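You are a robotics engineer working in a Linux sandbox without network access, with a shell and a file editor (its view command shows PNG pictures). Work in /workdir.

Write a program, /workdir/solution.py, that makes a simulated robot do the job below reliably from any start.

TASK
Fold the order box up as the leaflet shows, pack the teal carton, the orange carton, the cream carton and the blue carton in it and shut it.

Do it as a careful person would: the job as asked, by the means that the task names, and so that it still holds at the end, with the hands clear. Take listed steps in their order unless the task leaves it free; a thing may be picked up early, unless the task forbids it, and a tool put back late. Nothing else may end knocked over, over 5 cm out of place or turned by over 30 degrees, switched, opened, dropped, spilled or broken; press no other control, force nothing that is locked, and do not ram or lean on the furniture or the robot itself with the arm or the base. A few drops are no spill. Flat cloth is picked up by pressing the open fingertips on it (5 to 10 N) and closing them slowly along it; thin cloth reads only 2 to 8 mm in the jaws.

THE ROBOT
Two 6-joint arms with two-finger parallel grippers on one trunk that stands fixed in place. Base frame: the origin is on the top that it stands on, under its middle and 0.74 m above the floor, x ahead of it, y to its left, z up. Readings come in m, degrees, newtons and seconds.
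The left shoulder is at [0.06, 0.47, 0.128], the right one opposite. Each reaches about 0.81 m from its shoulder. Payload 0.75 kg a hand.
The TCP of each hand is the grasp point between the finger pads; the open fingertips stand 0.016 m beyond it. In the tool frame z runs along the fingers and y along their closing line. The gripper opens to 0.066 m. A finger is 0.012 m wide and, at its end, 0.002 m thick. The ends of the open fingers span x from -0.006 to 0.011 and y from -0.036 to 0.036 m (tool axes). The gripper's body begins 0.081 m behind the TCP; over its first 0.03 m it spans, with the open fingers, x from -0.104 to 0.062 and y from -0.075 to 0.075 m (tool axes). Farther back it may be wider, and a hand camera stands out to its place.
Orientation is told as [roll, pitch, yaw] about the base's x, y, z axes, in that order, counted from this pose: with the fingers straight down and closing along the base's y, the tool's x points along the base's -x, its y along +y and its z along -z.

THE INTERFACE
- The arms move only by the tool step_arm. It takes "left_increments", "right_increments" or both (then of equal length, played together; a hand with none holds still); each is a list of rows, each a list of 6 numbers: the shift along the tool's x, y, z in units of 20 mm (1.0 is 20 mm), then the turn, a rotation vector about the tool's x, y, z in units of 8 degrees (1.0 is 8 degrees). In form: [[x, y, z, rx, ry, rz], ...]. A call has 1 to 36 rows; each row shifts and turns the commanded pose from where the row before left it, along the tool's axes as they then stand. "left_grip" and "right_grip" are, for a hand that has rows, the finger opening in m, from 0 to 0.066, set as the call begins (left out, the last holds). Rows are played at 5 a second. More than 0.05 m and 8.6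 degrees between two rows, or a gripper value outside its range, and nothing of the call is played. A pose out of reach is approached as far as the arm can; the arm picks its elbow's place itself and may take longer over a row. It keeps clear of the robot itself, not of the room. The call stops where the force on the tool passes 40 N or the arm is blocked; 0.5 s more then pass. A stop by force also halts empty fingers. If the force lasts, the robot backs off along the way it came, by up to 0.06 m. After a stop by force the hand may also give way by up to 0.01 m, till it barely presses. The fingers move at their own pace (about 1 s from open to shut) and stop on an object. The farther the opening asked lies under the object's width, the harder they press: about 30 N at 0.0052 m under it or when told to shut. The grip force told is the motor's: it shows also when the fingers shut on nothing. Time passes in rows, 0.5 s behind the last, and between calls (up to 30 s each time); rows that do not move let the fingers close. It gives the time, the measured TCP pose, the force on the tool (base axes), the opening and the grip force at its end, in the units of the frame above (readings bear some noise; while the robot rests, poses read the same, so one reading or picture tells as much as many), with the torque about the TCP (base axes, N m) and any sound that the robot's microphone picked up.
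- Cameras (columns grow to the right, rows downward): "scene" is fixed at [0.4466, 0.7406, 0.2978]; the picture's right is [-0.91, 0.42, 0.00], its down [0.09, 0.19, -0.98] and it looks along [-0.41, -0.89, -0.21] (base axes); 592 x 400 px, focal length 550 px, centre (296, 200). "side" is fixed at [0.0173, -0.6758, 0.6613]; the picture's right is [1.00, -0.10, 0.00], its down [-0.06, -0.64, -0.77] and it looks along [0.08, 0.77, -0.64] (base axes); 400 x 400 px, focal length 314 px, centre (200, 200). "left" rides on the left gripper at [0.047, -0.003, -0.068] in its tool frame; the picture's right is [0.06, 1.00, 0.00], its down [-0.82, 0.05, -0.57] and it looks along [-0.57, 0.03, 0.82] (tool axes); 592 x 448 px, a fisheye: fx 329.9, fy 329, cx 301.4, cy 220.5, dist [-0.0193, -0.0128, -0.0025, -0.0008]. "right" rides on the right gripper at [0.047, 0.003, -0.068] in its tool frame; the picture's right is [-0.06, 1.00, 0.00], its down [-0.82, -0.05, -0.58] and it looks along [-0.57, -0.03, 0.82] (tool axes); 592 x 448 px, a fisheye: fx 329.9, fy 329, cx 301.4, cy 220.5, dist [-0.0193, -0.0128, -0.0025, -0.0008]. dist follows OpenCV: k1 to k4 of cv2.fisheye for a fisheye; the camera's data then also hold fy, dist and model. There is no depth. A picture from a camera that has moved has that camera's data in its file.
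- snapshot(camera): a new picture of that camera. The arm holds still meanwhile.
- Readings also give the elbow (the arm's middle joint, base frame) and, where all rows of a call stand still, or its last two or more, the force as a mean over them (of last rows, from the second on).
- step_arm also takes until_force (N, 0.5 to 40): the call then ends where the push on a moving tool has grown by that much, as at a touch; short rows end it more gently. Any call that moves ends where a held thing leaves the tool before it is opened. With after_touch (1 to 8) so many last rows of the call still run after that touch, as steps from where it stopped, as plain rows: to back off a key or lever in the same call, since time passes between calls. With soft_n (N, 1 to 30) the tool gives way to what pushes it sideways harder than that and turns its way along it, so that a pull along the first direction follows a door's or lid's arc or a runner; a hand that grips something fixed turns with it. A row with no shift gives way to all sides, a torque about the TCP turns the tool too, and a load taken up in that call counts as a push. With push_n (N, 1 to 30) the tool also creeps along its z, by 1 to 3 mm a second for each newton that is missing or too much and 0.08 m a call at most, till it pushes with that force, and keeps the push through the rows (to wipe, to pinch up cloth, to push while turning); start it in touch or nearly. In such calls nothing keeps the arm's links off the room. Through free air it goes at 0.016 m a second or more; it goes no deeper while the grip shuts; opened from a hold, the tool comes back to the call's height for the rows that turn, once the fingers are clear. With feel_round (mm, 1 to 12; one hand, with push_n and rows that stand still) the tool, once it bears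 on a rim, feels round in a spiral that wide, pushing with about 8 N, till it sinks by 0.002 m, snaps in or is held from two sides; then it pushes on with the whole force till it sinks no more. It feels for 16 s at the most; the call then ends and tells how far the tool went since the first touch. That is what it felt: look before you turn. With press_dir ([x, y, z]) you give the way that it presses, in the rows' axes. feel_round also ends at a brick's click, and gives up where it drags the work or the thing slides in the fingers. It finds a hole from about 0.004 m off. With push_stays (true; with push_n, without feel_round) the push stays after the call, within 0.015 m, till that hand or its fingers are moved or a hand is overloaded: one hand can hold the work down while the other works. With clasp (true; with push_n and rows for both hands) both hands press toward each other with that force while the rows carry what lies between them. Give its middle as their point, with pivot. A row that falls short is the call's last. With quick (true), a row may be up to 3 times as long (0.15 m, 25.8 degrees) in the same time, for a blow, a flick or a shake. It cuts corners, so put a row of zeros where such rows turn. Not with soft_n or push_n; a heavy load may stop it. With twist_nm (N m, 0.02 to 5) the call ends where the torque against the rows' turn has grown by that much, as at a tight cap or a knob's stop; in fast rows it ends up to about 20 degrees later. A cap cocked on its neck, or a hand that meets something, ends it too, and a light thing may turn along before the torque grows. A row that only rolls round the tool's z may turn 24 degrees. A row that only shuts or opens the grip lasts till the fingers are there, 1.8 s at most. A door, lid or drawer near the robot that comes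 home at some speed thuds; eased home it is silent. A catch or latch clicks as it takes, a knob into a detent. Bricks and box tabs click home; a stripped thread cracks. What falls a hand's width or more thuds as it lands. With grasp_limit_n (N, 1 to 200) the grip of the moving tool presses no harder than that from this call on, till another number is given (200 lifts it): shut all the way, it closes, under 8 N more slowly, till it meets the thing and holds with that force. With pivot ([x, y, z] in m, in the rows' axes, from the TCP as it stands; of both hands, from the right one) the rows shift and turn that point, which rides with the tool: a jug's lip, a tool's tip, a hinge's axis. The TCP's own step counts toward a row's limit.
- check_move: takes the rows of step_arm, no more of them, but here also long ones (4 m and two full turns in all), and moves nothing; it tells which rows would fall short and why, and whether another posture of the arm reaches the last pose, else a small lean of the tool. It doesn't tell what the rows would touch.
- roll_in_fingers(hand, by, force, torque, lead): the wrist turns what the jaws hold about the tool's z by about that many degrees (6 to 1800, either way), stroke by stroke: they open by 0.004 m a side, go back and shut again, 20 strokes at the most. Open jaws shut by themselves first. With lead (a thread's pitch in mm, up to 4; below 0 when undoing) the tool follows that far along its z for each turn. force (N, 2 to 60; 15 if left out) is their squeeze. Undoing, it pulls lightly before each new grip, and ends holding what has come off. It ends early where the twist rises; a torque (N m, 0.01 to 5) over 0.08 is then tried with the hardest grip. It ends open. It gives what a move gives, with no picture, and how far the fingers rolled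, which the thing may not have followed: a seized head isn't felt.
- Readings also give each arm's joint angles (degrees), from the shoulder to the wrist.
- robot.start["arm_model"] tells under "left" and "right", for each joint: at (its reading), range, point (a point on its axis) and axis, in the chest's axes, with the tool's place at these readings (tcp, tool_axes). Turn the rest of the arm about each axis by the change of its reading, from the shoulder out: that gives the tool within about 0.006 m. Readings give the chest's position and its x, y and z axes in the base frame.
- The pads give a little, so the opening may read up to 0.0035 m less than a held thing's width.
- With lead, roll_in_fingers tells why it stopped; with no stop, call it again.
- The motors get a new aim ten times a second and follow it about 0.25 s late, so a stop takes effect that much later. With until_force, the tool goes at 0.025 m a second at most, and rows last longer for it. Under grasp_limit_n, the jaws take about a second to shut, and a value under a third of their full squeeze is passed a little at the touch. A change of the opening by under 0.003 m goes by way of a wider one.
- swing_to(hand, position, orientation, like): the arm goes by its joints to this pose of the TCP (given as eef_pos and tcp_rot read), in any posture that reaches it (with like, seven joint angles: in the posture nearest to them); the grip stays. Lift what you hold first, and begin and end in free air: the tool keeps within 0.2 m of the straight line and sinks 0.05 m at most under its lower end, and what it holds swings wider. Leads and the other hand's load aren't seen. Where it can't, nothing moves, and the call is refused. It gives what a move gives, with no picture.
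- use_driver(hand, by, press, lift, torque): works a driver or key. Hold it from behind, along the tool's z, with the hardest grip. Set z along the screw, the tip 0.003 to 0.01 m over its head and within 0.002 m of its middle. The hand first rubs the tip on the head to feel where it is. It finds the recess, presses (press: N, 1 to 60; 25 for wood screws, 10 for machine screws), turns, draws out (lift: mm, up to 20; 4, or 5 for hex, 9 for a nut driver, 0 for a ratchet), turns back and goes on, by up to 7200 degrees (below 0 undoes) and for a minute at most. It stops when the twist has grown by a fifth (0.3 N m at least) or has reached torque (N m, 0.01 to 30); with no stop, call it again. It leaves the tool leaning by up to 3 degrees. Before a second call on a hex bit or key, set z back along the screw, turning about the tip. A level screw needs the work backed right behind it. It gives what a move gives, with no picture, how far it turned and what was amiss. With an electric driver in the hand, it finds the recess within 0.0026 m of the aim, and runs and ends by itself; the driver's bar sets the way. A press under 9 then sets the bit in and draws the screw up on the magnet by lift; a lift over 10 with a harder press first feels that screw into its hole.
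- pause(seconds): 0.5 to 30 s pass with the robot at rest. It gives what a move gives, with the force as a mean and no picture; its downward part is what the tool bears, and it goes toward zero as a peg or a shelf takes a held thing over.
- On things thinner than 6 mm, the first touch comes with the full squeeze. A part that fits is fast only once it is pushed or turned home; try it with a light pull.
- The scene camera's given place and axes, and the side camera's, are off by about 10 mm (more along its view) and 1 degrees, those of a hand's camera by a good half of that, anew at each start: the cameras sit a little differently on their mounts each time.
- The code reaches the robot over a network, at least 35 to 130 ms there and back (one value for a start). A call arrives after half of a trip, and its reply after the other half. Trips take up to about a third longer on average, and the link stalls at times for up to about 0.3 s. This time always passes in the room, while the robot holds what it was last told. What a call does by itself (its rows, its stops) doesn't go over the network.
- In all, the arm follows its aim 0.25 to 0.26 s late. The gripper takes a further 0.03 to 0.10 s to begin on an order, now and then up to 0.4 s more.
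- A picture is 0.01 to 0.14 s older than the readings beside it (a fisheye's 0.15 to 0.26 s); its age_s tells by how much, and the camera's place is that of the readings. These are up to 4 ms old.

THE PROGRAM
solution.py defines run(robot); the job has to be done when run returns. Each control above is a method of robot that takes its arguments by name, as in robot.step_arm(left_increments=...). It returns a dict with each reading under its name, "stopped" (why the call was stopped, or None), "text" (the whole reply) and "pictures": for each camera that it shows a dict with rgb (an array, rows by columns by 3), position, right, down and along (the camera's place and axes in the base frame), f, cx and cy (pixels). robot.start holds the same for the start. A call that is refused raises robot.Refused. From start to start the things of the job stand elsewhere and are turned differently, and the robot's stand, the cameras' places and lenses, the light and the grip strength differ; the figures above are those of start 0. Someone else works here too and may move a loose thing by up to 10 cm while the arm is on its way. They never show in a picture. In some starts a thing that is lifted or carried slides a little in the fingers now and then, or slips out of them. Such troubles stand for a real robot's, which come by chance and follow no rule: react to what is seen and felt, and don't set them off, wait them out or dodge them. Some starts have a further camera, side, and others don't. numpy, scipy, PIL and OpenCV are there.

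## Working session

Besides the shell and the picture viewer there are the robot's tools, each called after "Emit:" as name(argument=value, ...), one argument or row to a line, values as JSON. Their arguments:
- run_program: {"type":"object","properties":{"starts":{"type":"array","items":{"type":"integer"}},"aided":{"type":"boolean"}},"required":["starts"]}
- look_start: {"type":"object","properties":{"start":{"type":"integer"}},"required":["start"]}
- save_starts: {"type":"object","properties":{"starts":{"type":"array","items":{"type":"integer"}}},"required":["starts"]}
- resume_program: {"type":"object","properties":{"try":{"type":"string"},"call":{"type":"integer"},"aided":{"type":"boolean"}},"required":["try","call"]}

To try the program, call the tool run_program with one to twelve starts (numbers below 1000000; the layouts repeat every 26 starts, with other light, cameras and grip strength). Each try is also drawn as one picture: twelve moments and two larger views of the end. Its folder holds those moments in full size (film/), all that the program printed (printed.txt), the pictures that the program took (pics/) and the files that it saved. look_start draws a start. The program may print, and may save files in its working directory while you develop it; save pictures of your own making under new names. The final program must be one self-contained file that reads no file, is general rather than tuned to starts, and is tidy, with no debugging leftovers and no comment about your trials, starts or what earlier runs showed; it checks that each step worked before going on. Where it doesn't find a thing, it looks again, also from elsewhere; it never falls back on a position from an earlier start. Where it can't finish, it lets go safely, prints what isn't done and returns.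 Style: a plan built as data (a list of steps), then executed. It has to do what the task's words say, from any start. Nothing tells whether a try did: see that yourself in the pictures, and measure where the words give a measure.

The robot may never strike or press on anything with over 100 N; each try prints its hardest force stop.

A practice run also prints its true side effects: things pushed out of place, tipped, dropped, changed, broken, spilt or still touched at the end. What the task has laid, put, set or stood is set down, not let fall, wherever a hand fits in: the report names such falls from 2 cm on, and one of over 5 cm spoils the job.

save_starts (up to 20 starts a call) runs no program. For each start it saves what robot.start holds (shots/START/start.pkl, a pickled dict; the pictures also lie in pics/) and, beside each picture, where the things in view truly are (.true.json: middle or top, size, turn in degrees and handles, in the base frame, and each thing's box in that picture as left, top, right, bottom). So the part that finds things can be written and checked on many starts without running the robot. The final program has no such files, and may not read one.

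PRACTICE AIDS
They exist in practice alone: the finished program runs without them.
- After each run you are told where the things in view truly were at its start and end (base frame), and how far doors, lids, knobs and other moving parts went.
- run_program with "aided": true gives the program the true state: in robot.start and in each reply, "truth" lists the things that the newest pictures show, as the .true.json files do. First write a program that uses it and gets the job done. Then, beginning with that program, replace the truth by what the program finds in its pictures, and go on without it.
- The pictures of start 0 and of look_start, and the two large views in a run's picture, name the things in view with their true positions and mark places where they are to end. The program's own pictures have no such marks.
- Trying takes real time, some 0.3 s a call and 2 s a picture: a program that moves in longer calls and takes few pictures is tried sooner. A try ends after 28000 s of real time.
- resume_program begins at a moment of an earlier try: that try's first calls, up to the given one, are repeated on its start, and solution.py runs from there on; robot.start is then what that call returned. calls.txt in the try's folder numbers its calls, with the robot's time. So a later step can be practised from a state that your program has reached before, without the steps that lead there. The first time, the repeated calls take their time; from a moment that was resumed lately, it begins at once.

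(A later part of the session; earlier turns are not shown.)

Emit:
run_program(
  starts=[1,2,4,6,13,18],
  aided=true,
)

```text
start 1: the program ran to its end; ended at 697 s after 429 calls; force stops 0; side effects: none; picture: runs/054_start1/film.png
truly, at the start (base frame, m): order box middle [0.17, -0.095, 0.002], turned 110.0 degrees; teal carton middle [0.181, 0.156, 0.014], turned 94.0 degrees; order box inside top [0.169, -0.096, 0.003], turned 110.0 degrees; orange carton middle [0.18, 0.236, 0.013], turned 88.0 degrees; cream carton middle [0.088, 0.155, 0.013], turned 88.0 degrees; blue carton middle [0.087, 0.235, 0.014], turned 94.0 degrees; order box left front ear middle [0.303, -0.174, 0.002], turned to -0.0 degrees (shut 90.0, open 0.0); order box left side middle [0.212, -0.208, 0.002], turned to 0.0 degrees (shut 90.0, open 0.0); picking tray middle [0.133, 0.196, 0.006], turned 91.0 degrees; order box left back ear middle [0.122, -0.241, 0.002], turned to 0.0 degrees (shut 90.0, open 0.0)
truly, at the end (base frame, m): order box middle [0.242, -0.108, 0.002], turned 79.0 degrees; teal carton middle [0.181, 0.156, 0.014], turned 94.0 degrees; order box inside top [0.241, -0.107, 0.003], turned 79.0 degrees; orange carton middle [0.18, 0.236, 0.013], turned 88.0 degrees; cream carton middle [0.088, 0.155, 0.013], turned 88.0 degrees; blue carton middle [0.087, 0.235, 0.014], turned 94.0 degrees; order box left side middle [0.223, -0.203, 0.026], turned to 89.2 degrees (shut 90.0, open 0.0); order box left front ear middle [0.297, -0.188, 0.026], turned to 87.4 degrees (shut 90.0, open 0.0); order box left back ear middle [0.159, -0.162, 0.026], turned to 83.3 degrees (shut 90.0, open 0.0); picking tray middle [0.133, 0.196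, 0.006], turned 91.0 degrees; order box inner wall middle [0.351, -0.129, 0.04], turned to 45.7 degrees (shut 90.0, open 0.0); order box wall top middle [0.36, -0.131, 0.015], turned to 56.3 degrees (shut 90.0, open 0.0); order box front wall middle [0.336, -0.126, 0.007], turned to 12.5 degrees (shut 90.0, open 0.0); order box left lid wing middle [0.035, -0.179, 0.002], turned to 0.3 degrees (shut 90.0, open 0.0); order box back wall middle [0.148, -0.089, 0.002], turned to -0.1 degrees (shut 90.0, open 0.0); order box right front ear middle [0.323, -0.056, 0.025], turned to 87.8 degrees (shut 90.0, open 0.0)
truly, parts that move: order box left front ear turns from 90 (shut) to 0 (open) degrees: -0 at the start, -39.9 to 155.5 on the way, 87.4 at the end; order box left side turns from 90 (shut) to 0 (open) degrees: 0 at the start, 0 to 149.4 on the way, 89.2 at the end; order box left back ear turns from 90 (shut) to 0 (open) degrees: 0 at the start, -39.8 to 151.6 on the way, 83.3 at the end; order box back wall turns from 90 (shut) to 0 (open) degrees: -0 at the start, -1.4 to 2.2 on the way, -0.1 at the end; order box left lid wing turns from 90 (shut) to 0 (open) degrees: 0 at the start, 0 to 0.4 on the way, 0.3 at the end; order box front wall turns from 90 (shut) to 0 (open) degrees: -0 at the start, -0.1 to 88.6 on the way, 12.5 at the end; order box right front ear turns from 90 (shut) to 0 (open) degrees: -0 at the start, -68.8 to 156.3 on the way, 87.8 at the end; order box wall top turns from 90 (shut) to 0 (open) degrees: -0 at the start, -0 to 97.6 on the way, 56.3 at the end
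=86 rs=92 iw=69 rbe=86
375 press l at[ 81 -70  48] e[ 3.4 -4.3 -1.2] F[-10  -9  35] w0.0 g25.2 | r at[-27 -69  21] e[ 2.7 -1.   1.5] F[ 6 -3 10] w0.6 g33.2 box [0.218, -0.144, 0.002] 79.0 t0 lfe=89 ls=92 lbe=83 fw=6 rfe=89 wt=86 rs=92 iw=69 rbe=86
376 open l at[ 81 -70  49] e[ 3.1 -4.4 -0.5] F[-9 -9 34] w0.0 g26.4 | r at[-27 -65  23] e[3.  2.9 2. ] F[ 0  3 -3] w15.4 g0.0 box [0.218, -0.144, 0.002] 79.0 t0 lfe=87 ls=89 lbe=83 bw=-1 fw=3 rfe=89 wt=82 rs=92 iw=68 rbe=86
## 381 t=630 cpu=104 roll the inner wall into its slots box [0.228, -0.149, 0.002] 79.0 t0 lfe=87 ls=89 lbe=83 fw=13 rfe=88 wt=56 rs=92 iw=46 rbe=86
   shift [ 231. -146.] 80 -> [ 240. -100.] 80 2
   use room 20 r c0 [-97   0  28] z[ 0.  0. -1.] x[0. 1. 0.] q5 51
   use room 19 r c2 [ -30 -190   48] z[ 0.   0.3 -0.9] x[ 1. -0. -0.] q5 58 || l c6 [ 0 40  3] z[-0.  -0.7 -0.7] x[-1.  0. -0.] q5 66 || l c4 [ 60 -66  54] z[-0.5  0.  -0.9] x[ 0.  1. -0.] q5 53
404 roll (90, 34, 60, 0.036, 10, 0.047) r at[-30 -56  52] e[ 0.1 -1.6  1.5] F[ 8 -6  1] w46.8 g0.2 box [0.237, -0.103, 0.002] 79.0 t0 lfe=87 ls=89 lbe=83 fw=26 rfe=88 wt=72 rs=92 iw=56 rbe=86
405 roll (90, 42, 72, 0.035, 5, 0.042) r at[-30 -59  47] e[ 0.4 -3.9  6.9] F[ 6 -6  4] w42.0 g0.4 box [0.237, -0.103, 0.001] 79.0 t0 lfe=88 ls=92 lbe=83 fw=23 rfe=88 wt=75 rs=92 iw=56 rbe=86
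406 roll (90, 45, 90, 0.034, 2, 0.035) r at[-30 -60  33] e[ 0.4 -1.1  2.4] F[ 1 -1  6] w35.0 g0.8 box [0.237, -0.103, 0.001] 79.0 t0 lfe=95 ls=91 lbe=83 fw=19 rfe=95 wt=85 rs=92 iw=65 rbe=86
407 roll (90, 48, 107, 0.033, 0, 0.025) r at[-29 -63  26] e[0.5 0.1 1.3] F[ 1 -2  6] w25.2 g0.1 box [0.237, -0.103, 0.001] 79.0 t0 lfe=95 ls=90 lbe=83 fw=15 rfe=95 wt=90 rs=92 iw=70 rbe=86
408 roll (90, 55, 120, 0.032, 0, 0.012) r at[-30 -67  22] e[0.  0.7 0.5] F[-10   6   2] w12.0 g0.0 box [0.237, -0.103, 0.001] 79.0 t0 lfe=96 ls=89 lbe=83 fw=15 rfe=96 wt=92 rs=92 iw=72 rbe=86
409 home l at[ 0 41  3] e[-0.2  1.2 -0.8] F[ 2  0 19] w0.0 g25.7 | r at[-29 -69  22] e[ 1.  -0.2  0.7] F[-9  5  2] w1.1 g17.2 box [0.237, -0.103, 0.001] 79.0 t0 lfe=90 ls=90 lbe=83 fw=6 rfe=88 wt=87 rs=92 iw=69 rbe=86
roll the inner wall into its slots: the robot refuses: it found no way there; nothing moved
## 418 t=680 cpu=107 roll the inner wall into its slots box [0.242, -0.108, 0.002] 79.0 t0 lfe=87 ls=89 lbe=83 fw=12 rfe=88 wt=56 rs=92 iw=46 rbe=86
STATE 418
GAVE UP it does not work
## 428 t=697 cpu=108 END box [0.242, -0.108, 0.002] 79.0 t0 lfe=87 ls=89 lbe=83 fw=12 rfe=88 wt=56 rs=92? iw=46 rbe=86?

start 2: the program ran to its end; ended at 655 s after 401 calls; force stops 3, the hardest at 40 N; side effects: none; picture: runs/054_start2/film.png
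truly, at the start (base frame, m): order box middle [0.154, 0.023, 0.002], turned -84.0 degrees; teal carton middle [0.082, -0.196, 0.014], turned -92.0 degrees; order box inside top [0.156, 0.023, 0.003], turned -84.0 degrees; orange carton middle [0.075, -0.276, 0.013], turned -98.0 degrees; cream carton middle [0.175, -0.204, 0.013], turned -98.0 degrees; blue carton middle [0.168, -0.284, 0.014], turned -92.0 degrees; order box left lid wing middle [0.33, 0.153, 0.002], turned to 0.0 degrees (shut 90.0, open 0.0); picking tray middle [0.126, -0.24, 0.006], turned -95.0 degrees; order box left back ear middle [0.236, 0.153, 0.002], turned to 0.0 degrees (shut 90.0, open 0.0); order box right lid wing middle [0.355, -0.066, 0.002], turned to 0.0 degrees (shut 90.0, open 0.0); order box right back ear middle [0.262, -0.087, 0.002], turned to 0.0 degrees (shut 90.0, open 0.0)
truly, at the end (base frame, m): order box middle [0.284, -0.017, 0.002], turned 0.0 degrees; teal carton middle [0.082, -0.196, 0.014], turned -92.0 degrees; order box inside top [0.284, -0.016, 0.003], turned 0.0 degrees; orange carton middle [0.075, -0.276, 0.013], turned -98.0 degrees; cream carton middle [0.175, -0.204, 0.013], turned -98.0 degrees; blue carton middle [0.168, -0.284, 0.014], turned -92.0 degrees; order box lid flap middle [0.283, 0.255, 0.002], turned to 0.1 degrees (shut 90.0, open 0.0); picking tray middle [0.126, -0.24, 0.006], turned -95.0 degrees; order box lid middle [0.283, 0.169, 0.002], turned to 0.0 degrees (shut 90.0, open 0.0); order box wall top middle [0.284, -0.118, 0.043], turned to 46.0 degrees (shut 90.0, open 0.0); order box left lid wing middle [0.173, 0.172, 0.002], turned to 0.6 degrees (shut 90.0, open 0.0); order box right lid wing middle [0.393, 0.172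, 0.002], turned to 0.5 degrees (shut 90.0, open 0.0); order box inner wall middle [0.284, -0.095, 0.055], turned to 60.3 degrees (shut 90.0, open 0.0); order box front wall middle [0.284, -0.104, 0.021], turned to 52.3 degrees (shut 90.0, open 0.0); order box left front ear middle [0.217, -0.086, 0.025], turned to 89.1 degrees (shut 90.0, open 0.0); order box right front ear middle [0.352, -0.087, 0.026], turned to 86.7 degrees (shut 90.0, open 0.0)
truly, parts that move: order box left lid wing turns from 90 (shut) to 0 (open) degrees: 0 at the start, 0 to 0.6 on the way, 0.6 at the end; order box left back ear turns from 90 (shut) to 0 (open) degrees: 0 at the start, -63 to 158.1 on the way, 86.2 at the end; order box right lid wing turns from 90 (shut) to 0 (open) degrees: 0 at the start, 0 to 0.5 on the way, 0.5 at the end; order box right back ear turns from 90 (shut) to 0 (open) degrees: 0 at the start, -34 to 159.1 on the way, 86.7 at the end; order box left side turns from 90 (shut) to 0 (open) degrees: 0 at the start, 0 to 155.9 on the way, 91.4 at the end; order box right side turns from 90 (shut) to 0 (open) degrees: 0 at the start, 0 to 148.1 on the way, 88.4 at the end; order box left front ear turns from 90 (shut) to 0 (open) degrees: -0 at the start, -63 to 159.1 on the way, 89.1 at the end; order box right front ear turns from 90 (shut) to 0 (open) degrees: -0 at the start, -34.1 to 153.9 on the way, 86.7 at the end
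g2.8 box [0.283, -0.019, 0.002] 0.0 t0 lbe=86 rbe=87 ls=92? rs=90 lfe=90 rfe=97 fw=57 wt=32 iw=90
374 roll (90, 45, 90, 0.034, 2, 0.035) r at[ 32 -56  52] e[ 1.7  3.1 21.2] F[ -9 -15  20] w36.2 g3.5 box [0.283, -0.019, 0.002] 0.0 t0 lbe=86 rbe=87 ls=92? rs=91 lfe=90 rfe=107 fw=60 wt=33 iw=89
375 roll (90, 48, 107, 0.033, 0, 0.025) r at[ 32 -58  52] e[ 2.2  5.9 26.8] F[-11 -15  26] w27.0 g3.6 box [0.283, -0.019, 0.002] 0.0 t0 lbe=86 rbe=87 ls=92? rs=92 lfe=90 rfe=117 fw=63 wt=36 iw=85
376 roll (90, 55, 120, 0.032, 0, 0.012) r at[ 32 -60  52] e[ 1.9  8.  30.2] F[-2  0 27] w13.1 g2.3 box [0.283, -0.019, 0.002] 0.0 t0 lbe=86 rbe=87 ls=92? rs=92 lfe=90 rfe=121 fw=68 wt=40 iw=79
377 home l at[  0 100   2] e[ 0.4  0.4 -0.4] F[ 0 -3 20] w0.0 g15.4 | r at[ 33 -61  52] e[ 2.5  7.5 31.2] F[-2 -1 27] w0.0 g15.7 box [0.283, -0.019, 0.001] 0.0 t0 lbe=86 rbe=87 ls=92? rs=92 lfe=90 rfe=126 fw=74 wt=40 iw=75
381 landed l at[-59 -65  54] e[1.3 1.3 1.4] F[1 1 5] w0.0 g15.3 | r at[ 33 -59  53] e[ 3.1  9.2 31.8] F[-3 -2 25] w0.0 g15.9 box [0.283, -0.018, 0.002] 0.0 t0 lbe=86 rbe=87 ls=91 rs=92 lfe=90 rfe=126 fw=75 wt=40 iw=74
382 press l at[-59 -65  52] e[ 0.9  1.3 -0.2] F[ 0 10 26] w0.0 g15.8 | r at[ 33 -59  52] e[ 3.   9.5 32.5] F[ -9 -10  36] w0.0 g15.6 box [0.283, -0.018, 0.002] 0.0 t0 lbe=86 rbe=87 ls=91 rs=92 lfe=90 rfe=126 fw=73 wt=65 iw=49
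383 limit 10 l at[-59 -65  50] e[ 1.   1.5 -1.5] F[ 0 10 26] w0.0 g15.5 | r at[ 33 -59  50] e[ 3.   9.5 31.2] F[-8 -9 37] w0.0 g16.4 box [0.283, -0.018, 0.002] 0.0 t0 lbe=86 rbe=87 ls=91 rs=92 lfe=90 rfe=126 fw=71 wt=85 iw=27
384 limit 6 l at[-59 -65  50] e[ 1.1  1.3 -1.7] F[ 0  8 25] w0.0 g16.1 | r at[ 33 -59  50] e[ 3.   9.6 31.1] F[ -9 -10  37] w0.0 g16.0 box [0.284, -0.018, 0.001] 0.0 t0 lbe=86 rbe=87 ls=91 rs=92 lfe=90 rfe=126 fw=71 wt=85 iw=27
  !! 385 ['stopped in row 3 (right hand): the force on the tool passed its limit at 40 N (the readings are from after the stop); the commanded pose is now the measured one']
roll the inner wall into its slots: a move was cut short: stopped in row 3 (right hand): the force on the tool passed its limit at 40 N (the readings are from after the stop); the commanded pose is now the measured one
## 392 t=641 cpu=151 roll the inner wall into its slots box [0.284, -0.017, 0.002] 0.0 t0 lbe=86 rbe=87 ls=91 rs=88 lfe=89 rfe=87 fw=52 wt=46 iw=60
STATE 392
GAVE UP it does not work
## 401 t=655 cpu=151 END box [0.284, -0.017, 0.002] 0.0 t0 lbe=86? rbe=87? ls=91? rs=88? lfe=89 rfe=87 fw=52 wt=46 iw=60

start 4: the program ran to its end; ended at 696 s after 422 calls; force stops 0; side effects: none; picture: runs/054_start4/film.png
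truly, at the start (base frame, m): order box middle [0.14, -0.13, 0.002], turned 87.0 degrees; teal carton middle [0.179, 0.179, 0.014], turned 95.0 degrees; order box inside top [0.138, -0.129, 0.003], turned 87.0 degrees; orange carton middle [0.176, 0.258, 0.013], turned 89.0 degrees; cream carton middle [0.086, 0.175, 0.013], turned 89.0 degrees; blue carton middle [0.083, 0.255, 0.014], turned 95.0 degrees; order box left front ear middle [0.231, -0.255, 0.002], turned to -0.0 degrees (shut 90.0, open 0.0); order box left side middle [0.133, -0.25, 0.002], turned to 0.0 degrees (shut 90.0, open 0.0); order box inner wall middle [0.29, -0.138, 0.002], turned to 0.0 degrees (shut 90.0, open 0.0); order box wall top middle [0.263, -0.136, 0.002], turned to -0.0 degrees (shut 90.0, open 0.0); order box front wall middle [0.236, -0.135, 0.002], turned to -0.0 degrees (shut 90.0, open 0.0); picking tray middle [0.13, 0.217, 0.006], turned 92.0 degrees
truly, at the end (base frame, m): order box middle [0.241, -0.104, 0.002], turned 81.0 degrees; teal carton middle [0.179, 0.179, 0.014], turned 95.0 degrees; order box inside top [0.239, -0.103, 0.003], turned 81.0 degrees; orange carton middle [0.176, 0.258, 0.013], turned 89.0 degrees; cream carton middle [0.086, 0.175, 0.013], turned 89.0 degrees; blue carton middle [0.083, 0.255, 0.014], turned 95.0 degrees; order box left side middle [0.225, -0.2, 0.026], turned to 87.5 degrees (shut 90.0, open 0.0); order box left front ear middle [0.298, -0.183, 0.027], turned to 88.5 degrees (shut 90.0, open 0.0); picking tray middle [0.13, 0.217, 0.006], turned 92.0 degrees; order box left back ear middle [0.159, -0.162, 0.027], turned to 84.2 degrees (shut 90.0, open 0.0); order box inner wall middle [0.355, -0.123, 0.041], turned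 to 89.4 degrees (shut 90.0, open 0.0); order box wall top middle [0.36, -0.124, 0.018], turned to 3.2 degrees (shut 90.0, open 0.0); order box front wall middle [0.334, -0.119, 0.009], turned to 17.9 degrees (shut 90.0, open 0.0); order box left lid wing middle [0.036, -0.181, 0.002], turned to 0.2 degrees (shut 90.0, open 0.0); order box back wall middle [0.147, -0.088, 0.002], turned to -0.0 degrees (shut 90.0, open 0.0); order box right front ear middle [0.321, -0.05, 0.025], turned to 87.5 degrees (shut 90.0, open 0.0)
truly, parts that move: order box left front ear turns from 90 (shut) to 0 (open) degrees: -0 at the start, -36.8 to 159.1 on the way, 88.5 at the end; order box left side turns from 90 (shut) to 0 (open) degrees: 0 at the start, 0 to 148.7 on the way, 87.5 at the end; order box inner wall turns from 90 (shut) to 0 (open) degrees: 0 at the start, 0 to 149.1 on the way, 89.4 at the end; order box wall top turns from 90 (shut) to 0 (open) degrees: -0 at the start, -0 to 13.6 on the way, 3.2 at the end; order box front wall turns from 90 (shut) to 0 (open) degrees: -0 at the start, -0 to 32.6 on the way, 17.9 at the end; order box left back ear turns from 90 (shut) to 0 (open) degrees: 0 at the start, -36.7 to 150.1 on the way, 84.2 at the end; order box back wall turns from 90 (shut) to 0 (open) degrees: -0 at the start, -1.5 to 0.6 on the way, -0 at the end; order box right front ear turns from 90 (shut) to 0 (open) degrees: -0 at the start, -64.7 to 153.1 on the way, 87.5 at the end
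en l at[ 60 -65  46] e[ 0.4  0.5 -3.4] F[ 4  3 29] w0.0 g19.2 | r at[-32 -68  18] e[-2.   0.9 -3. ] F[-1  2 -5] w16.6 g0.1 box [0.22, -0.143, 0.002] 90.0 t0 lfe=90 ls=89 iw=89 wt=3 fw=15 lbe=84 rfe=88 rs=92 rbe=87
## 373 t=624 cpu=103 roll the inner wall into its slots box [0.22, -0.143, 0.002] 90.0 t0 lfe=90 ls=89 iw=89 wt=3 fw=15 lbe=84 rfe=88 rs=92 rbe=87
   shift [ 225. -142.] 90 -> [ 240. -100.] 80 2
   use room 20 r c0 [-97   0  28] z[ 0.  0. -1.] x[0. 1. 0.] q5 51
   use room 19 r c2 [ -30 -190   48] z[ 0.   0.3 -0.9] x[ 1. -0. -0.] q5 58 || l c6 [ 0 40  3] z[-0.  -0.7 -0.7] x[-1.  0. -0.] q5 65 || l c4 [ 60 -66  54] z[-0.5  0.  -0.9] x[ 0.  1. -0.] q5 54
396 roll (90, 34, 60, 0.036, 10, 0.047) r at[-29 -55  51] e[ 0.8 -0.4  0.9] F[10 -6 -1] w46.8 g0.0 box [0.238, -0.105, 0.001] 80.0 t0 lfe=90 ls=89 iw=89 wt=3 fw=18 lbe=84 rfe=88 rs=92 rbe=87
397 roll (90, 42, 72, 0.035, 5, 0.042) r at[-30 -56  40] e[ 0.4 -0.4 -0.1] F[10 -6 -1] w41.9 g0.0 box [0.238, -0.105, 0.001] 80.0 t0 lfe=90 ls=89 iw=89 wt=3 fw=18 lbe=84 rfe=88 rs=92 rbe=87
398 roll (90, 45, 90, 0.034, 2, 0.035) r at[-30 -59  33] e[ 0.2 -0.2  1.6] F[ 1 -2  4] w34.8 g0.0 box [0.238, -0.105, 0.001] 80.0 t0 lfe=90 ls=89 iw=89 wt=3 fw=18 lbe=84 rfe=88 rs=92 rbe=87
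399 roll (90, 48, 107, 0.033, 0, 0.025) r at[-30 -64  26] e[-0.3 -0.2  0.8] F[ 0 -2  4] w25.0 g0.0 box [0.238, -0.105, 0.001] 80.0 t0 lfe=90 ls=89 iw=89 wt=3 fw=18 lbe=84 rfe=88 rs=92 rbe=87
400 roll (90, 55, 120, 0.032, 0, 0.012) r at[-32 -67  21] e[-2.   0.6 -0.9] F[-7  5  1] w12.0 g0.1 box [0.238, -0.105, 0.001] 80.0 t0 lfe=90 ls=89 iw=89 wt=3 fw=18 lbe=84 rfe=88 rs=92 rbe=87
401 home l at[ 1 44  4] e[-0.7  2.3 -0.7] F[ 0  0 20] w0.0 g20.1 | r at[-31 -68  21] e[-1.   0.  -0.2] F[-8  5  0] w2.1 g16.1 box [0.238, -0.105, 0.001] 80.0 t0 lfe=89 ls=89 iw=89 wt=3 fw=18 lbe=84 rfe=88 rs=92 rbe=87
  !! 404 ['the right forearm leant on something, up to 29 N', 'stopped (right hand): the arm was blocked (forearm on the other arm); the commanded pose is now the measured one']
roll the inner wall into its slots: the left arm did not arrive: stopped (right hand): the arm was blocked (forearm on the other arm); the commanded pose is now the measured one
## 411 t=678 cpu=107 roll the inner wall into its slots box [0.241, -0.104, 0.002] 81.0 t0 lfe=88 ls=88 iw=89 wt=3 fw=18 lbe=84 rfe=88 rs=92 rbe=87
STATE 411
GAVE UP it does not work
## 421 t=695 cpu=107 END box [0.241, -0.104, 0.002] 81.0 t0 lfe=88 ls=88 iw=89 wt=3 fw=18 lbe=84 rfe=88 rs=92? rbe=87?

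start 6: the program ran to its end; ended at 680 s after 408 calls; force stops 0; side effects: none; picture: runs/054_start6/film.png
truly, at the start (base frame, m): order box middle [0.188, 0.041, 0.002], turned -106.0 degrees; teal carton middle [0.083, -0.164, 0.014], turned -94.0 degrees; order box inside top [0.19, 0.04, 0.003], turned -106.0 degrees; orange carton middle [0.074, -0.243, 0.013], turned -100.0 degrees; cream carton middle [0.175, -0.174, 0.013], turned -100.0 degrees; blue carton middle [0.166, -0.254, 0.014], turned -94.0 degrees; order box left back ear middle [0.313, 0.13, 0.002], turned to 0.0 degrees (shut 90.0, open 0.0); picking tray middle [0.126, -0.209, 0.006], turned -97.0 degrees; order box left side middle [0.222, 0.157, 0.002], turned to 0.0 degrees (shut 90.0, open 0.0); order box left lid wing middle [0.401, 0.094, 0.002], turned to 0.0 degrees (shut 90.0, open 0.0); order box right lid wing middle [0.34, -0.117, 0.002], turned to 0.0 degrees (shut 90.0, open 0.0); order box left front ear middle [0.128, 0.184, 0.002], turned to -0.0 degrees (shut 90.0, open 0.0); order box right back ear middle [0.246, -0.101, 0.002], turned to 0.0 degrees (shut 90.0, open 0.0)
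truly, at the end (base frame, m): order box middle [0.322, 0.006, 0.002], turned 1.0 degrees; teal carton middle [0.083, -0.164, 0.014], turned -94.0 degrees; order box inside top [0.322, 0.007, 0.003], turned 1.0 degrees; orange carton middle [0.074, -0.243, 0.013], turned -100.0 degrees; cream carton middle [0.175, -0.174, 0.013], turned -100.0 degrees; blue carton middle [0.166, -0.254, 0.014], turned -94.0 degrees; order box lid flap middle [0.317, 0.278, 0.002], turned to 0.1 degrees (shut 90.0, open 0.0); order box lid middle [0.318, 0.192, 0.002], turned to 0.0 degrees (shut 90.0, open 0.0); order box left lid wing middle [0.208, 0.193, 0.002], turned to 0.2 degrees (shut 90.0, open 0.0); picking tray middle [0.126, -0.209, 0.006], turned -97.0 degrees; order box inner wall middle [0.325, -0.133, 0.028], turned to 48.7 degrees (shut 90.0, open 0.0); order box right lid wing middle [0.428, 0.197, 0.002], turned to 0.2 degrees (shut 90.0, open 0.0); order box wall top middle [0.324, -0.117, 0.008], turned to 1.5 degrees (shut 90.0, open 0.0); order box back wall middle [0.32, 0.101, 0.002], turned to -0.2 degrees (shut 90.0, open 0.0); order box front wall middle [0.324, -0.09, 0.005], turned to 7.3 degrees (shut 90.0, open 0.0); order box left back ear middle [0.251, 0.074, 0.026], turned to 85.8 degrees (shut 90.0, open 0.0)
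truly, parts that move: order box left back ear turns from 90 (shut) to 0 (open) degrees: 0 at the start, -46.1 to 157.4 on the way, 85.8 at the end; order box left side turns from 90 (shut) to 0 (open) degrees: 0 at the start, 0 to 151.1 on the way, 90.3 at the end; order box left lid wing turns from 90 (shut) to 0 (open) degrees: 0 at the start, 0 to 0.2 on the way, 0.2 at the end; order box right lid wing turns from 90 (shut) to 0 (open) degrees: 0 at the start, 0 to 0.2 on the way, 0.2 at the end; order box left front ear turns from 90 (shut) to 0 (open) degrees: -0 at the start, -46.1 to 159.3 on the way, 89.5 at the end; order box right back ear turns from 90 (shut) to 0 (open) degrees: 0 at the start, -28.1 to 154.6 on the way, 85.3 at the end; order box right side turns from 90 (shut) to 0 (open) degrees: 0 at the start, 0 to 146.8 on the way, 87.5 at the end; order box front wall turns from 90 (shut) to 0 (open) degrees: -0 at the start, -0.1 to 16 on the way, 7.3 at the end
x [0.322, 0.006, 0.002] 1.0 t0 lbe=86 ls=90? lfe=89 rbe=85 rs=88 fw=7 wt=2 iw=49 rfe=87
378 roll (90, 45, 90, 0.034, 2, 0.035) r at[  2 -59  32] e[ 1.5 -0.   0.6] F[ -7 -11   0] w35.0 g0.1 box [0.322, 0.006, 0.002] 1.0 t0 lbe=86 ls=90? lfe=89 rbe=85 rs=88 fw=7 wt=2 iw=49 rfe=87
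379 roll (90, 48, 107, 0.033, 0, 0.025) r at[  2 -63  26] e[1.9 0.3 1.4] F[-5 -9  1] w24.8 g0.1 box [0.322, 0.006, 0.002] 1.0 t0 lbe=86 ls=90? lfe=89 rbe=85 rs=88 fw=7 wt=2 iw=49 rfe=87
380 roll (90, 55, 120, 0.032, 0, 0.012) r at[  0 -67  21] e[-0.1  0.  -0.9] F[ 8 13 -1] w11.8 g0.1 box [0.322, 0.006, 0.002] 1.0 t0 lbe=86 ls=90? lfe=89 rbe=85 rs=88 fw=7 wt=2 iw=49 rfe=87
381 home l at[ -1 100   2] e[-0.8  0.  -0. ] F[ 0  1 23] w0.0 g19.1 | r at[  0 -69  20] e[-0.1 -0.2 -0.7] F[ 6 12 -2] w0.0 g3.6 box [0.322, 0.006, 0.002] 1.0 t0 lbe=86 ls=90? lfe=89 rbe=85 rs=88 fw=7 wt=2 iw=49 rfe=87
386 landed l at[-76 -65  50] e[ 1.9  0.8 -2.1] F[0 6 1] w0.0 g19.7 | r at[  0 -69  21] e[-0.  -1.   0.2] F[ 4  7 -3] w0.0 g3.0 box [0.322, 0.006, 0.002] 1.0 t0 lbe=86 ls=90 lfe=89 rbe=85 rs=88 fw=7 wt=2 iw=49 rfe=87
387 press l at[-75 -65  46] e[ 3.2  1.  -2.7] F[ 1 -8 31] w0.0 g19.6 | r at[  0 -71  12] e[-0.4 -2.7 -6.8] F[1 1 3] w0.0 g3.8 box [0.322, 0.006, 0.003] 1.0 t1 lbe=86 ls=92 lfe=91 rbe=85 rs=88 fw=7 wt=2 iw=49 bw=-1 rfe=87
388 limit 10 l at[-75 -65  46] e[ 2.8  0.8 -2.2] F[ 1 -8 30] w0.0 g19.6 | r at[ -1 -71  12] e[-0.6 -3.1 -7.2] F[0 1 3] w0.0 g3.6 box [0.322, 0.006, 0.002] 1.0 t1 lbe=86 ls=92 lfe=91 rbe=85 rs=88 fw=7 wt=2 iw=49 bw=-1 rfe=87
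389 limit 6 l at[-75 -65  46] e[ 2.8  1.  -2.5] F[ 0 -7 29] w0.0 g19.6 | r at[ -1 -72  12] e[-0.6 -3.1 -7.3] F[0 1 4] w0.0 g2.7 box [0.322, 0.006, 0.002] 1.0 t1 lbe=86 ls=92 lfe=91 rbe=85 rs=88 fw=7 wt=2 iw=49 bw=-1 rfe=87
390 press l at[-75 -66  46] e[ 2.8  0.3 -1. ] F[ 0 -1 32] w0.0 g19.4 | r at[ -1 -72  12] e[-0.8 -3.2 -7.4] F[1 1 3] w0.0 g3.6 box [0.322, 0.006, 0.003] 1.0 t1 lbe=86 ls=92 lfe=91 rbe=85 rs=88 fw=7 wt=2 iw=49 bw=-1 rfe=87
391 open l at[-75 -66  46] e[ 2.8  0.3 -1.1] F[ 0  0 33] w0.0 g20.0 | r at[  1 -69  20] e[ 0.9 -0.4 -1.5] F[-1 -1 -6] w16.1 g0.0 box [0.322, 0.006, 0.003] 1.0 t1 lbe=86 ls=92 lfe=91 rbe=85 rs=88 fw=7 wt=2 iw=49 bw=-1 rfe=87
## 396 t=659 cpu=162 roll the inner wall into its slots box [0.322, 0.006, 0.002] 1.0 t0 lbe=86 ls=90 lfe=90 rbe=85 rs=88 fw=7 wt=2 iw=49 rfe=87
STATE 396
GAVE UP it does not work
## 408 t=680 cpu=163 END box [0.322, 0.006, 0.002] 1.0 t0 lbe=86 ls=90? lfe=90? rbe=85? rs=88? fw=7 wt=2 iw=49 rfe=87?

start 13: the program ran to its end; ended at 665 s after 412 calls; force stops 0; side effects: none; picture: runs/054_start13/film.png
truly, at the start (base frame, m): order box middle [0.158, -0.134, 0.002], turned 99.0 degrees; teal carton middle [0.189, 0.144, 0.014], turned 82.0 degrees; order box inside top [0.156, -0.134, 0.003], turned 99.0 degrees; orange carton middle [0.205, 0.222, 0.013], turned 76.0 degrees; cream carton middle [0.098, 0.162, 0.013], turned 76.0 degrees; blue carton middle [0.114, 0.241, 0.014], turned 82.0 degrees; order box right front ear middle [0.234, 0.001, 0.002], turned to -0.0 degrees (shut 90.0, open 0.0); order box inner wall middle [0.306, -0.109, 0.002], turned to -0.0 degrees (shut 90.0, open 0.0); order box wall top middle [0.28, -0.113, 0.002], turned to -0.0 degrees (shut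 90.0, open 0.0); order box front wall middle [0.253, -0.118, 0.002], turned to -0.0 degrees (shut 90.0, open 0.0); order box right side middle [0.138, -0.015, 0.002], turned to 0.0 degrees (shut 90.0, open 0.0); order box left front ear middle [0.274, -0.237, 0.002], turned to -0.0 degrees (shut 90.0, open 0.0); picking tray middle [0.15, 0.193, 0.006], turned 79.0 degrees; order box right back ear middle [0.044, -0.03, 0.002], turned to 0.0 degrees (shut 90.0, open 0.0); order box back wall middle [0.064, -0.149, 0.002], turned to -0.0 degrees (shut 90.0, open 0.0); order box left side middle [0.178, -0.253, 0.002], turned to 0.0 degrees (shut 90.0, open 0.0)
truly, at the end (base frame, m): order box middle [0.25, -0.11, 0.002], turned 78.0 degrees; teal carton middle [0.189, 0.144, 0.014], turned 82.0 degrees; order box inside top [0.249, -0.109, 0.003], turned 78.0 degrees; orange carton middle [0.205, 0.222, 0.013], turned 76.0 degrees; cream carton middle [0.098, 0.162, 0.013], turned 76.0 degrees; blue carton middle [0.114, 0.241, 0.014], turned 82.0 degrees; order box left side middle [0.231, -0.203, 0.026], turned to 91.9 degrees (shut 90.0, open 0.0); order box left front ear middle [0.304, -0.189, 0.025], turned to 87.9 degrees (shut 90.0, open 0.0); picking tray middle [0.15, 0.193, 0.006], turned 79.0 degrees; order box left back ear middle [0.166, -0.162, 0.025], turned to 83.5 degrees (shut 90.0, open 0.0); order box inner wall middle [0.359, -0.133, 0.04], turned to 37.6 degrees (shut 90.0, open 0.0); order box wall top middle [0.367, -0.135, 0.015], turned to 63.3 degrees (shut 90.0, open 0.0); order box front wall middle [0.344, -0.129, 0.006], turned to 11.6 degrees (shut 90.0, open 0.0); order box left lid wing middle [0.042, -0.178, 0.002], turned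 to 0.2 degrees (shut 90.0, open 0.0); order box right front ear middle [0.333, -0.057, 0.027], turned to 86.8 degrees (shut 90.0, open 0.0); order box back wall middle [0.157, -0.09, 0.002], turned to -0.2 degrees (shut 90.0, open 0.0)
truly, parts that move: order box right front ear turns from 90 (shut) to 0 (open) degrees: -0 at the start, -62.1 to 154.7 on the way, 86.8 at the end; order box inner wall turns from 90 (shut) to 0 (open) degrees: -0 at the start, -0 to 66.4 on the way, 37.6 at the end; order box wall top turns from 90 (shut) to 0 (open) degrees: -0 at the start, -0 to 108.2 on the way, 63.3 at the end; order box front wall turns from 90 (shut) to 0 (open) degrees: -0 at the start, -1 to 88.7 on the way, 11.6 at the end; order box right side turns from 90 (shut) to 0 (open) degrees: 0 at the start, 0 to 155.7 on the way, 87.6 at the end; order box left front ear turns from 90 (shut) to 0 (open) degrees: -0 at the start, -60.5 to 159.2 on the way, 87.9 at the end; order box right back ear turns from 90 (shut) to 0 (open) degrees: 0 at the start, -62 to 155.4 on the way, 82.9 at the end; order box back wall turns from 90 (shut) to 0 (open) degrees: -0 at the start, -1.4 to 2.4 on the way, -0.2 at the end
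45, 90, 0.034, 2, 0.035) r at[-30 -61  33] e[-0.3 -1.6  2.3] F[ 0 -2  5] w35.0 g0.2 box [0.247, -0.102, 0.001] 79.0 t0 rfe=95 iw=52 wt=97 fw=17 rs=76 lfe=96 rbe=83 ls=92 lbe=84 rlw=1?
384 roll (90, 48, 107, 0.033, 0, 0.025) r at[-30 -64  28] e[-0.1 -1.   2.7] F[ 0 -2  6] w25.0 g0.1 box [0.247, -0.102, 0.001] 79.0 t0 rfe=96 iw=55 wt=102 fw=14 rs=77 lfe=97 rbe=83 ls=91 lbe=84 rlw=1?
385 roll (90, 55, 120, 0.032, 0, 0.012) r at[-29 -67  25] e[0.6 0.1 2.7] F[-9  6  2] w12.2 g0.7 box [0.247, -0.102, 0.001] 79.0 t0 rfe=95 iw=57 wt=104 fw=12 rs=77 lfe=96 rbe=83 ls=91 lbe=84 rlw=1?
386 home l at[ 0 38  4] e[-0.1 -1.9 -0.2] F[ 1  0 19] w0.0 g25.8 | r at[-29 -70  24] e[ 1.4 -2.   2.8] F[-8  5  2] w0.8 g32.9 box [0.247, -0.102, 0.001] 79.0 t0 rfe=87 iw=53 wt=97 fw=2 rs=77 lfe=88 rbe=83 ls=92 lbe=84 rlw=1?
391 landed l at[ 77 -65  53] e[-0.8  0.7  0.7] F[-3  0  4] w0.0 g26.2 | r at[-28 -71  24] e[ 2.  -2.3  2.9] F[-4  4  3] w0.8 g32.5 box [0.247, -0.102, 0.002] 79.0 t0 rfe=86 iw=53 wt=96 fw=2 rs=78 lfe=88 rbe=83 ls=92 lbe=84 rlw=1?
392 press l at[ 69 -53  47] e[-9.4 12.5 -4.5] F[ 1  7 23] w0.0 g25.8 | r at[-28 -71  23] e[ 1.9 -2.2  4.3] F[ 2 -1 18] w0.8 g33.0 box [0.247, -0.102, 0.002] 79.0 t0 rfe=112 iw=53 wt=96 fw=2 rs=92 lfe=88 rbe=83 ls=92 lbe=84 rlw=1?
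393 limit 10 l at[ 69 -53  47] e[-9.3 12.5 -4.5] F[ 2  7 24] w0.0 g25.5 | r at[-28 -71  23] e[ 2.2 -2.3  4.3] F[ 2  1 17] w0.8 g32.4 box [0.247, -0.102, 0.002] 80.0 t0 rfe=112 iw=53 wt=96 fw=2 rs=92 lfe=88 rbe=83 ls=92 lbe=84 rlw=1?
394 limit 6 l at[ 69 -54  47] e[-8.8 12.3 -4.5] F[ 0  6 23] w0.0 g25.8 | r at[-28 -71  23] e[ 2.2 -2.3  4.3] F[ 0  1 15] w0.8 g32.7 box [0.247, -0.102, 0.002] 80.0 t0 rfe=112 iw=53 wt=96 fw=2 rs=92 lfe=88 rbe=83 ls=92 lbe=84 rlw=1?
395 press l at[ 69 -54  46] e[-9.  12.1 -3.2] F[ 1  6 29] w0.0 g25.9 | r at[-28 -71  23] e[ 2.3 -2.3  4.3] F[-2  2 15] w0.8 g33.1 box [0.247, -0.102, 0.002] 80.0 t0 rfe=112 iw=53 wt=96 fw=2 rs=92 lfe=88 rbe=83 ls=92 lbe=84 rlw=1?
396 open l at[ 70 -55  46] e[-8.4 11.2 -3.2] F[ 3  6 28] w0.0 g25.5 | r at[-27 -66  23] e[3.4 2.6 2.2] F[ 2  2 -4] w15.7 g0.1 box [0.248, -0.102, 0.003] 80.0 t1 rfe=112 iw=55 wt=94 rs=92 lfe=88 rbe=83 bw=-1 ls=92 lbe=84 rlw=1?
## 401 t=647 cpu=95 roll the inner wall into its slots box [0.25, -0.11, 0.002] 78.0 t0 rfe=87 iw=38 wt=63 fw=12 rs=88 lfe=88 rbe=83 ls=92 lbe=84 rlw=1?
STATE 401
GAVE UP it does not work
## 412 t=664 cpu=95 END box [0.25, -0.11, 0.002] 78.0 t0 rfe=87 iw=38 wt=63 fw=12 rs=88? lfe=88 rbe=83? ls=92 lbe=84 rlw=1?

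start 18: the program ran to its end; ended at 744 s after 459 calls; force stops 0; side effects: none; picture: runs/054_start18/film.png
truly, at the start (base frame, m): order box middle [0.106, 0.151, 0.002], turned -87.0 degrees; teal carton middle [0.083, -0.141, 0.014], turned -97.0 degrees; order box inside top [0.108, 0.151, 0.003], turned -87.0 degrees; orange carton middle [0.07, -0.219, 0.013], turned -103.0 degrees; cream carton middle [0.175, -0.156, 0.013], turned -103.0 degrees; blue carton middle [0.162, -0.235, 0.014], turned -97.0 degrees; order box right lid wing middle [0.301, 0.052, 0.002], turned to 0.0 degrees (shut 90.0, open 0.0); order box lid flap middle [0.378, 0.166, 0.002], turned to 0.0 degrees (shut 90.0, open 0.0); order box right back ear middle [0.208, 0.036, 0.002], turned to 0.0 degrees (shut 90.0, open 0.0); order box lid middle [0.292, 0.162, 0.002], turned to -0.0 degrees (shut 90.0, open 0.0); order box back wall middle [0.202, 0.156, 0.002], turned to -0.0 degrees (shut 90.0, open 0.0); order box leaflet middle [0.606, 0.111, 0.133], turned -107.0 degrees; order box right side middle [0.113, 0.031, 0.002], turned to 0.0 degrees (shut 90.0, open 0.0); order box left lid wing middle [0.289, 0.272, 0.002], turned to 0.0 degrees (shut 90.0, open 0.0); order box left back ear middle [0.194, 0.277, 0.002], turned to 0.0 degrees (shut 90.0, open 0.0); picking tray middle [0.124, -0.188, 0.006], turned -100.0 degrees
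truly, at the end (base frame, m): order box middle [0.236, 0.003, 0.002], turned -11.0 degrees; teal carton middle [0.083, -0.141, 0.014], turned -97.0 degrees; order box inside top [0.236, 0.004, 0.003], turned -11.0 degrees; orange carton middle [0.07, -0.219, 0.013], turned -103.0 degrees; cream carton middle [0.175, -0.156, 0.013], turned -103.0 degrees; blue carton middle [0.162, -0.235, 0.014], turned -97.0 degrees; order box lid flap middle [0.286, 0.27, 0.002], turned to 1.1 degrees (shut 90.0, open 0.0); order box lid middle [0.27, 0.186, 0.002], turned to -0.0 degrees (shut 90.0, open 0.0); order box left lid wing middle [0.162, 0.209, 0.002], turned to 0.4 degrees (shut 90.0, open 0.0); order box right lid wing middle [0.379, 0.169, 0.002], turned to 0.4 degrees (shut 90.0, open 0.0); picking tray middle [0.124, -0.188, 0.006], turned -100.0 degrees; order box wall top middle [0.217, -0.099, 0.042], turned to 5.7 degrees (shut 90.0, open 0.0); order box inner wall middle [0.22, -0.084, 0.062], turned to 78.0 degrees (shut 90.0, open 0.0); order box right front ear middle [0.29, -0.078, 0.027], turned to 87.7 degrees (shut 90.0, open 0.0); order box back wall middle [0.253, 0.097, 0.002], turned to 0.0 degrees (shut 90.0, open 0.0); order box front wall middle [0.22, -0.082, 0.021], turned to 52.0 degrees (shut 90.0, open 0.0)
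truly, parts that move: order box right lid wing turns from 90 (shut) to 0 (open) degrees: 0 at the start, 0 to 0.5 on the way, 0.4 at the end; order box lid flap turns from 90 (shut) to 0 (open) degrees: 0 at the start, 0 to 1.4 on the way, 1.1 at the end; order box right back ear turns from 90 (shut) to 0 (open) degrees: 0 at the start, -31.9 to 155.7 on the way, 86.5 at the end; order box lid turns from 90 (shut) to 0 (open) degrees: -0 at the start, -0.1 to 1.4 on the way, -0 at the end; order box back wall turns from 90 (shut) to 0 (open) degrees: -0 at the start, -1.8 to 0.4 on the way, 0 at the end; order box right side turns from 90 (shut) to 0 (open) degrees: 0 at the start, 0 to 147.6 on the way, 88.1 at the end; order box left lid wing turns from 90 (shut) to 0 (open) degrees: 0 at the start, 0 to 0.4 on the way, 0.4 at the end; order box left back ear turns from 90 (shut) to 0 (open) degrees: 0 at the start, -55 to 153.6 on the way, 85.2 at the end
1 -52  53] e[ 1.4  6.8 21.6] F[ -4 -14  19] w35.3 g2.0 box [0.238, 0.022, 0.002] -9.0 t0 lf=1? rbe=87 rs=92 lbe=85 ls=88? lfe=103 fw=70 wt=10 iw=111 rfe=102
430 roll (90, 48, 107, 0.033, 0, 0.025) r at[ 31 -54  51] e[ 1.4  9.6 26.3] F[ -3 -13  23] w26.2 g1.7 box [0.238, 0.022, 0.002] -9.0 t0 lf=1? rbe=87 rs=92 lbe=85 ls=88? lfe=103 fw=73 wt=10 iw=110 rfe=102
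431 roll (90, 55, 120, 0.032, 0, 0.012) r at[ 31 -56  51] e[ 1.4 12.  29.1] F[-1  7 21] w11.8 g0.0 box [0.238, 0.022, 0.002] -9.0 t0 lf=1? rbe=87 rs=88 lbe=85 ls=88? lfe=103 fw=79 wt=10 iw=110 rfe=89
432 home l at[ -1 100   2] e[-0.7  0.4  0. ] F[-1 -1 22] w0.0 g16.9 | r at[ 32 -58  50] e[ 1.6 10.6 28.6] F[-1  2 18] w0.0 g5.5 box [0.238, 0.022, 0.002] -9.0 t0 lf=1? rbe=87 rs=88 lbe=85 ls=88? lfe=103 fw=83 wt=10 iw=110 rfe=89
437 landed l at[-80 -66  54] e[-1.9  0.3  1.3] F[-2  8  4] w0.0 g16.9 | r at[ 31 -57  49] e[ 1.5 11.  27.6] F[-2  1 17] w0.0 g6.3 box [0.238, 0.022, 0.002] -9.0 t0 lf=1? rbe=87 rs=88 lbe=85 ls=92 lfe=101 fw=84 wt=10 iw=112 rfe=89
438 press l at[-80 -65  53] e[-1.9  1.4  1. ] F[-2  5 29] w0.0 g17.1 | r at[ 31 -56  47] e[ 1.4 12.1 27.8] F[ -5 -11  28] w0.0 g5.7 box [0.238, 0.022, 0.002] -9.0 t0 lf=1? rbe=87 rs=88 lbe=85 ls=92 lfe=101 fw=85 wt=11 iw=112 rfe=89
439 limit 10 l at[-80 -64  53] e[-1.8  1.9  0.9] F[-1  4 31] w0.0 g17.1 | r at[ 32 -56  47] e[ 1.5 12.5 27.5] F[-4 -8 29] w0.0 g6.0 box [0.238, 0.022, 0.002] -9.0 t0 lf=1? rbe=87 rs=88 lbe=85 ls=92 lfe=100 fw=86 wt=11 iw=113 rfe=89
440 limit 6 l at[-80 -64  53] e[-1.9  2.1  0.9] F[-1  5 30] w0.0 g17.2 | r at[ 31 -56  46] e[ 1.4 12.5 27. ] F[-3 -7 28] w0.0 g5.0 box [0.238, 0.022, 0.002] -9.0 t0 lf=1? rbe=87 rs=88 lbe=85 ls=92 lfe=100 fw=86 wt=11 iw=114 rfe=89
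441 press l at[-80 -64  53] e[-1.8  2.3  2.3] F[-2  7 34] w0.0 g17.3 | r at[ 31 -56  45] e[ 1.3 12.7 26.3] F[-3 -6 28] w0.0 g5.3 box [0.238, 0.022, 0.002] -9.0 t0 lf=1? rbe=87 bw=-1 rs=88 lbe=85 ls=92 lfe=100 fw=87 wt=11 iw=115 rfe=89
442 open l at[-80 -63  50] e[-2.   3.  -0.4] F[-1  5 31] w0.0 g17.1 | r at[ 32 -54  47] e[ 1.6 14.6 26.2] F[ 1  4 10] w14.8 g0.1 box [0.24, 0.018, 0.006] -11.0 t4 lf=1? rbe=87 bw=-1 rs=88 lbe=85 ls=92 lfe=99 fw=87 wt=11 iw=116 rfe=89
## 447 t=726 cpu=124 roll the inner wall into its slots box [0.236, 0.003, 0.002] -11.0 t0 lf=1? rbe=86 rs=88 lbe=85 ls=92 lfe=89 fw=52 wt=6 iw=78 rfe=88
STATE 447
GAVE UP it does not work
## 459 t=743 cpu=124 END box [0.236, 0.003, 0.002] -11.0 t0 lf=1 rbe=86? rs=88? lbe=85? ls=92? lfe=89? fw=52 wt=6 iw=78 rfe=88
```

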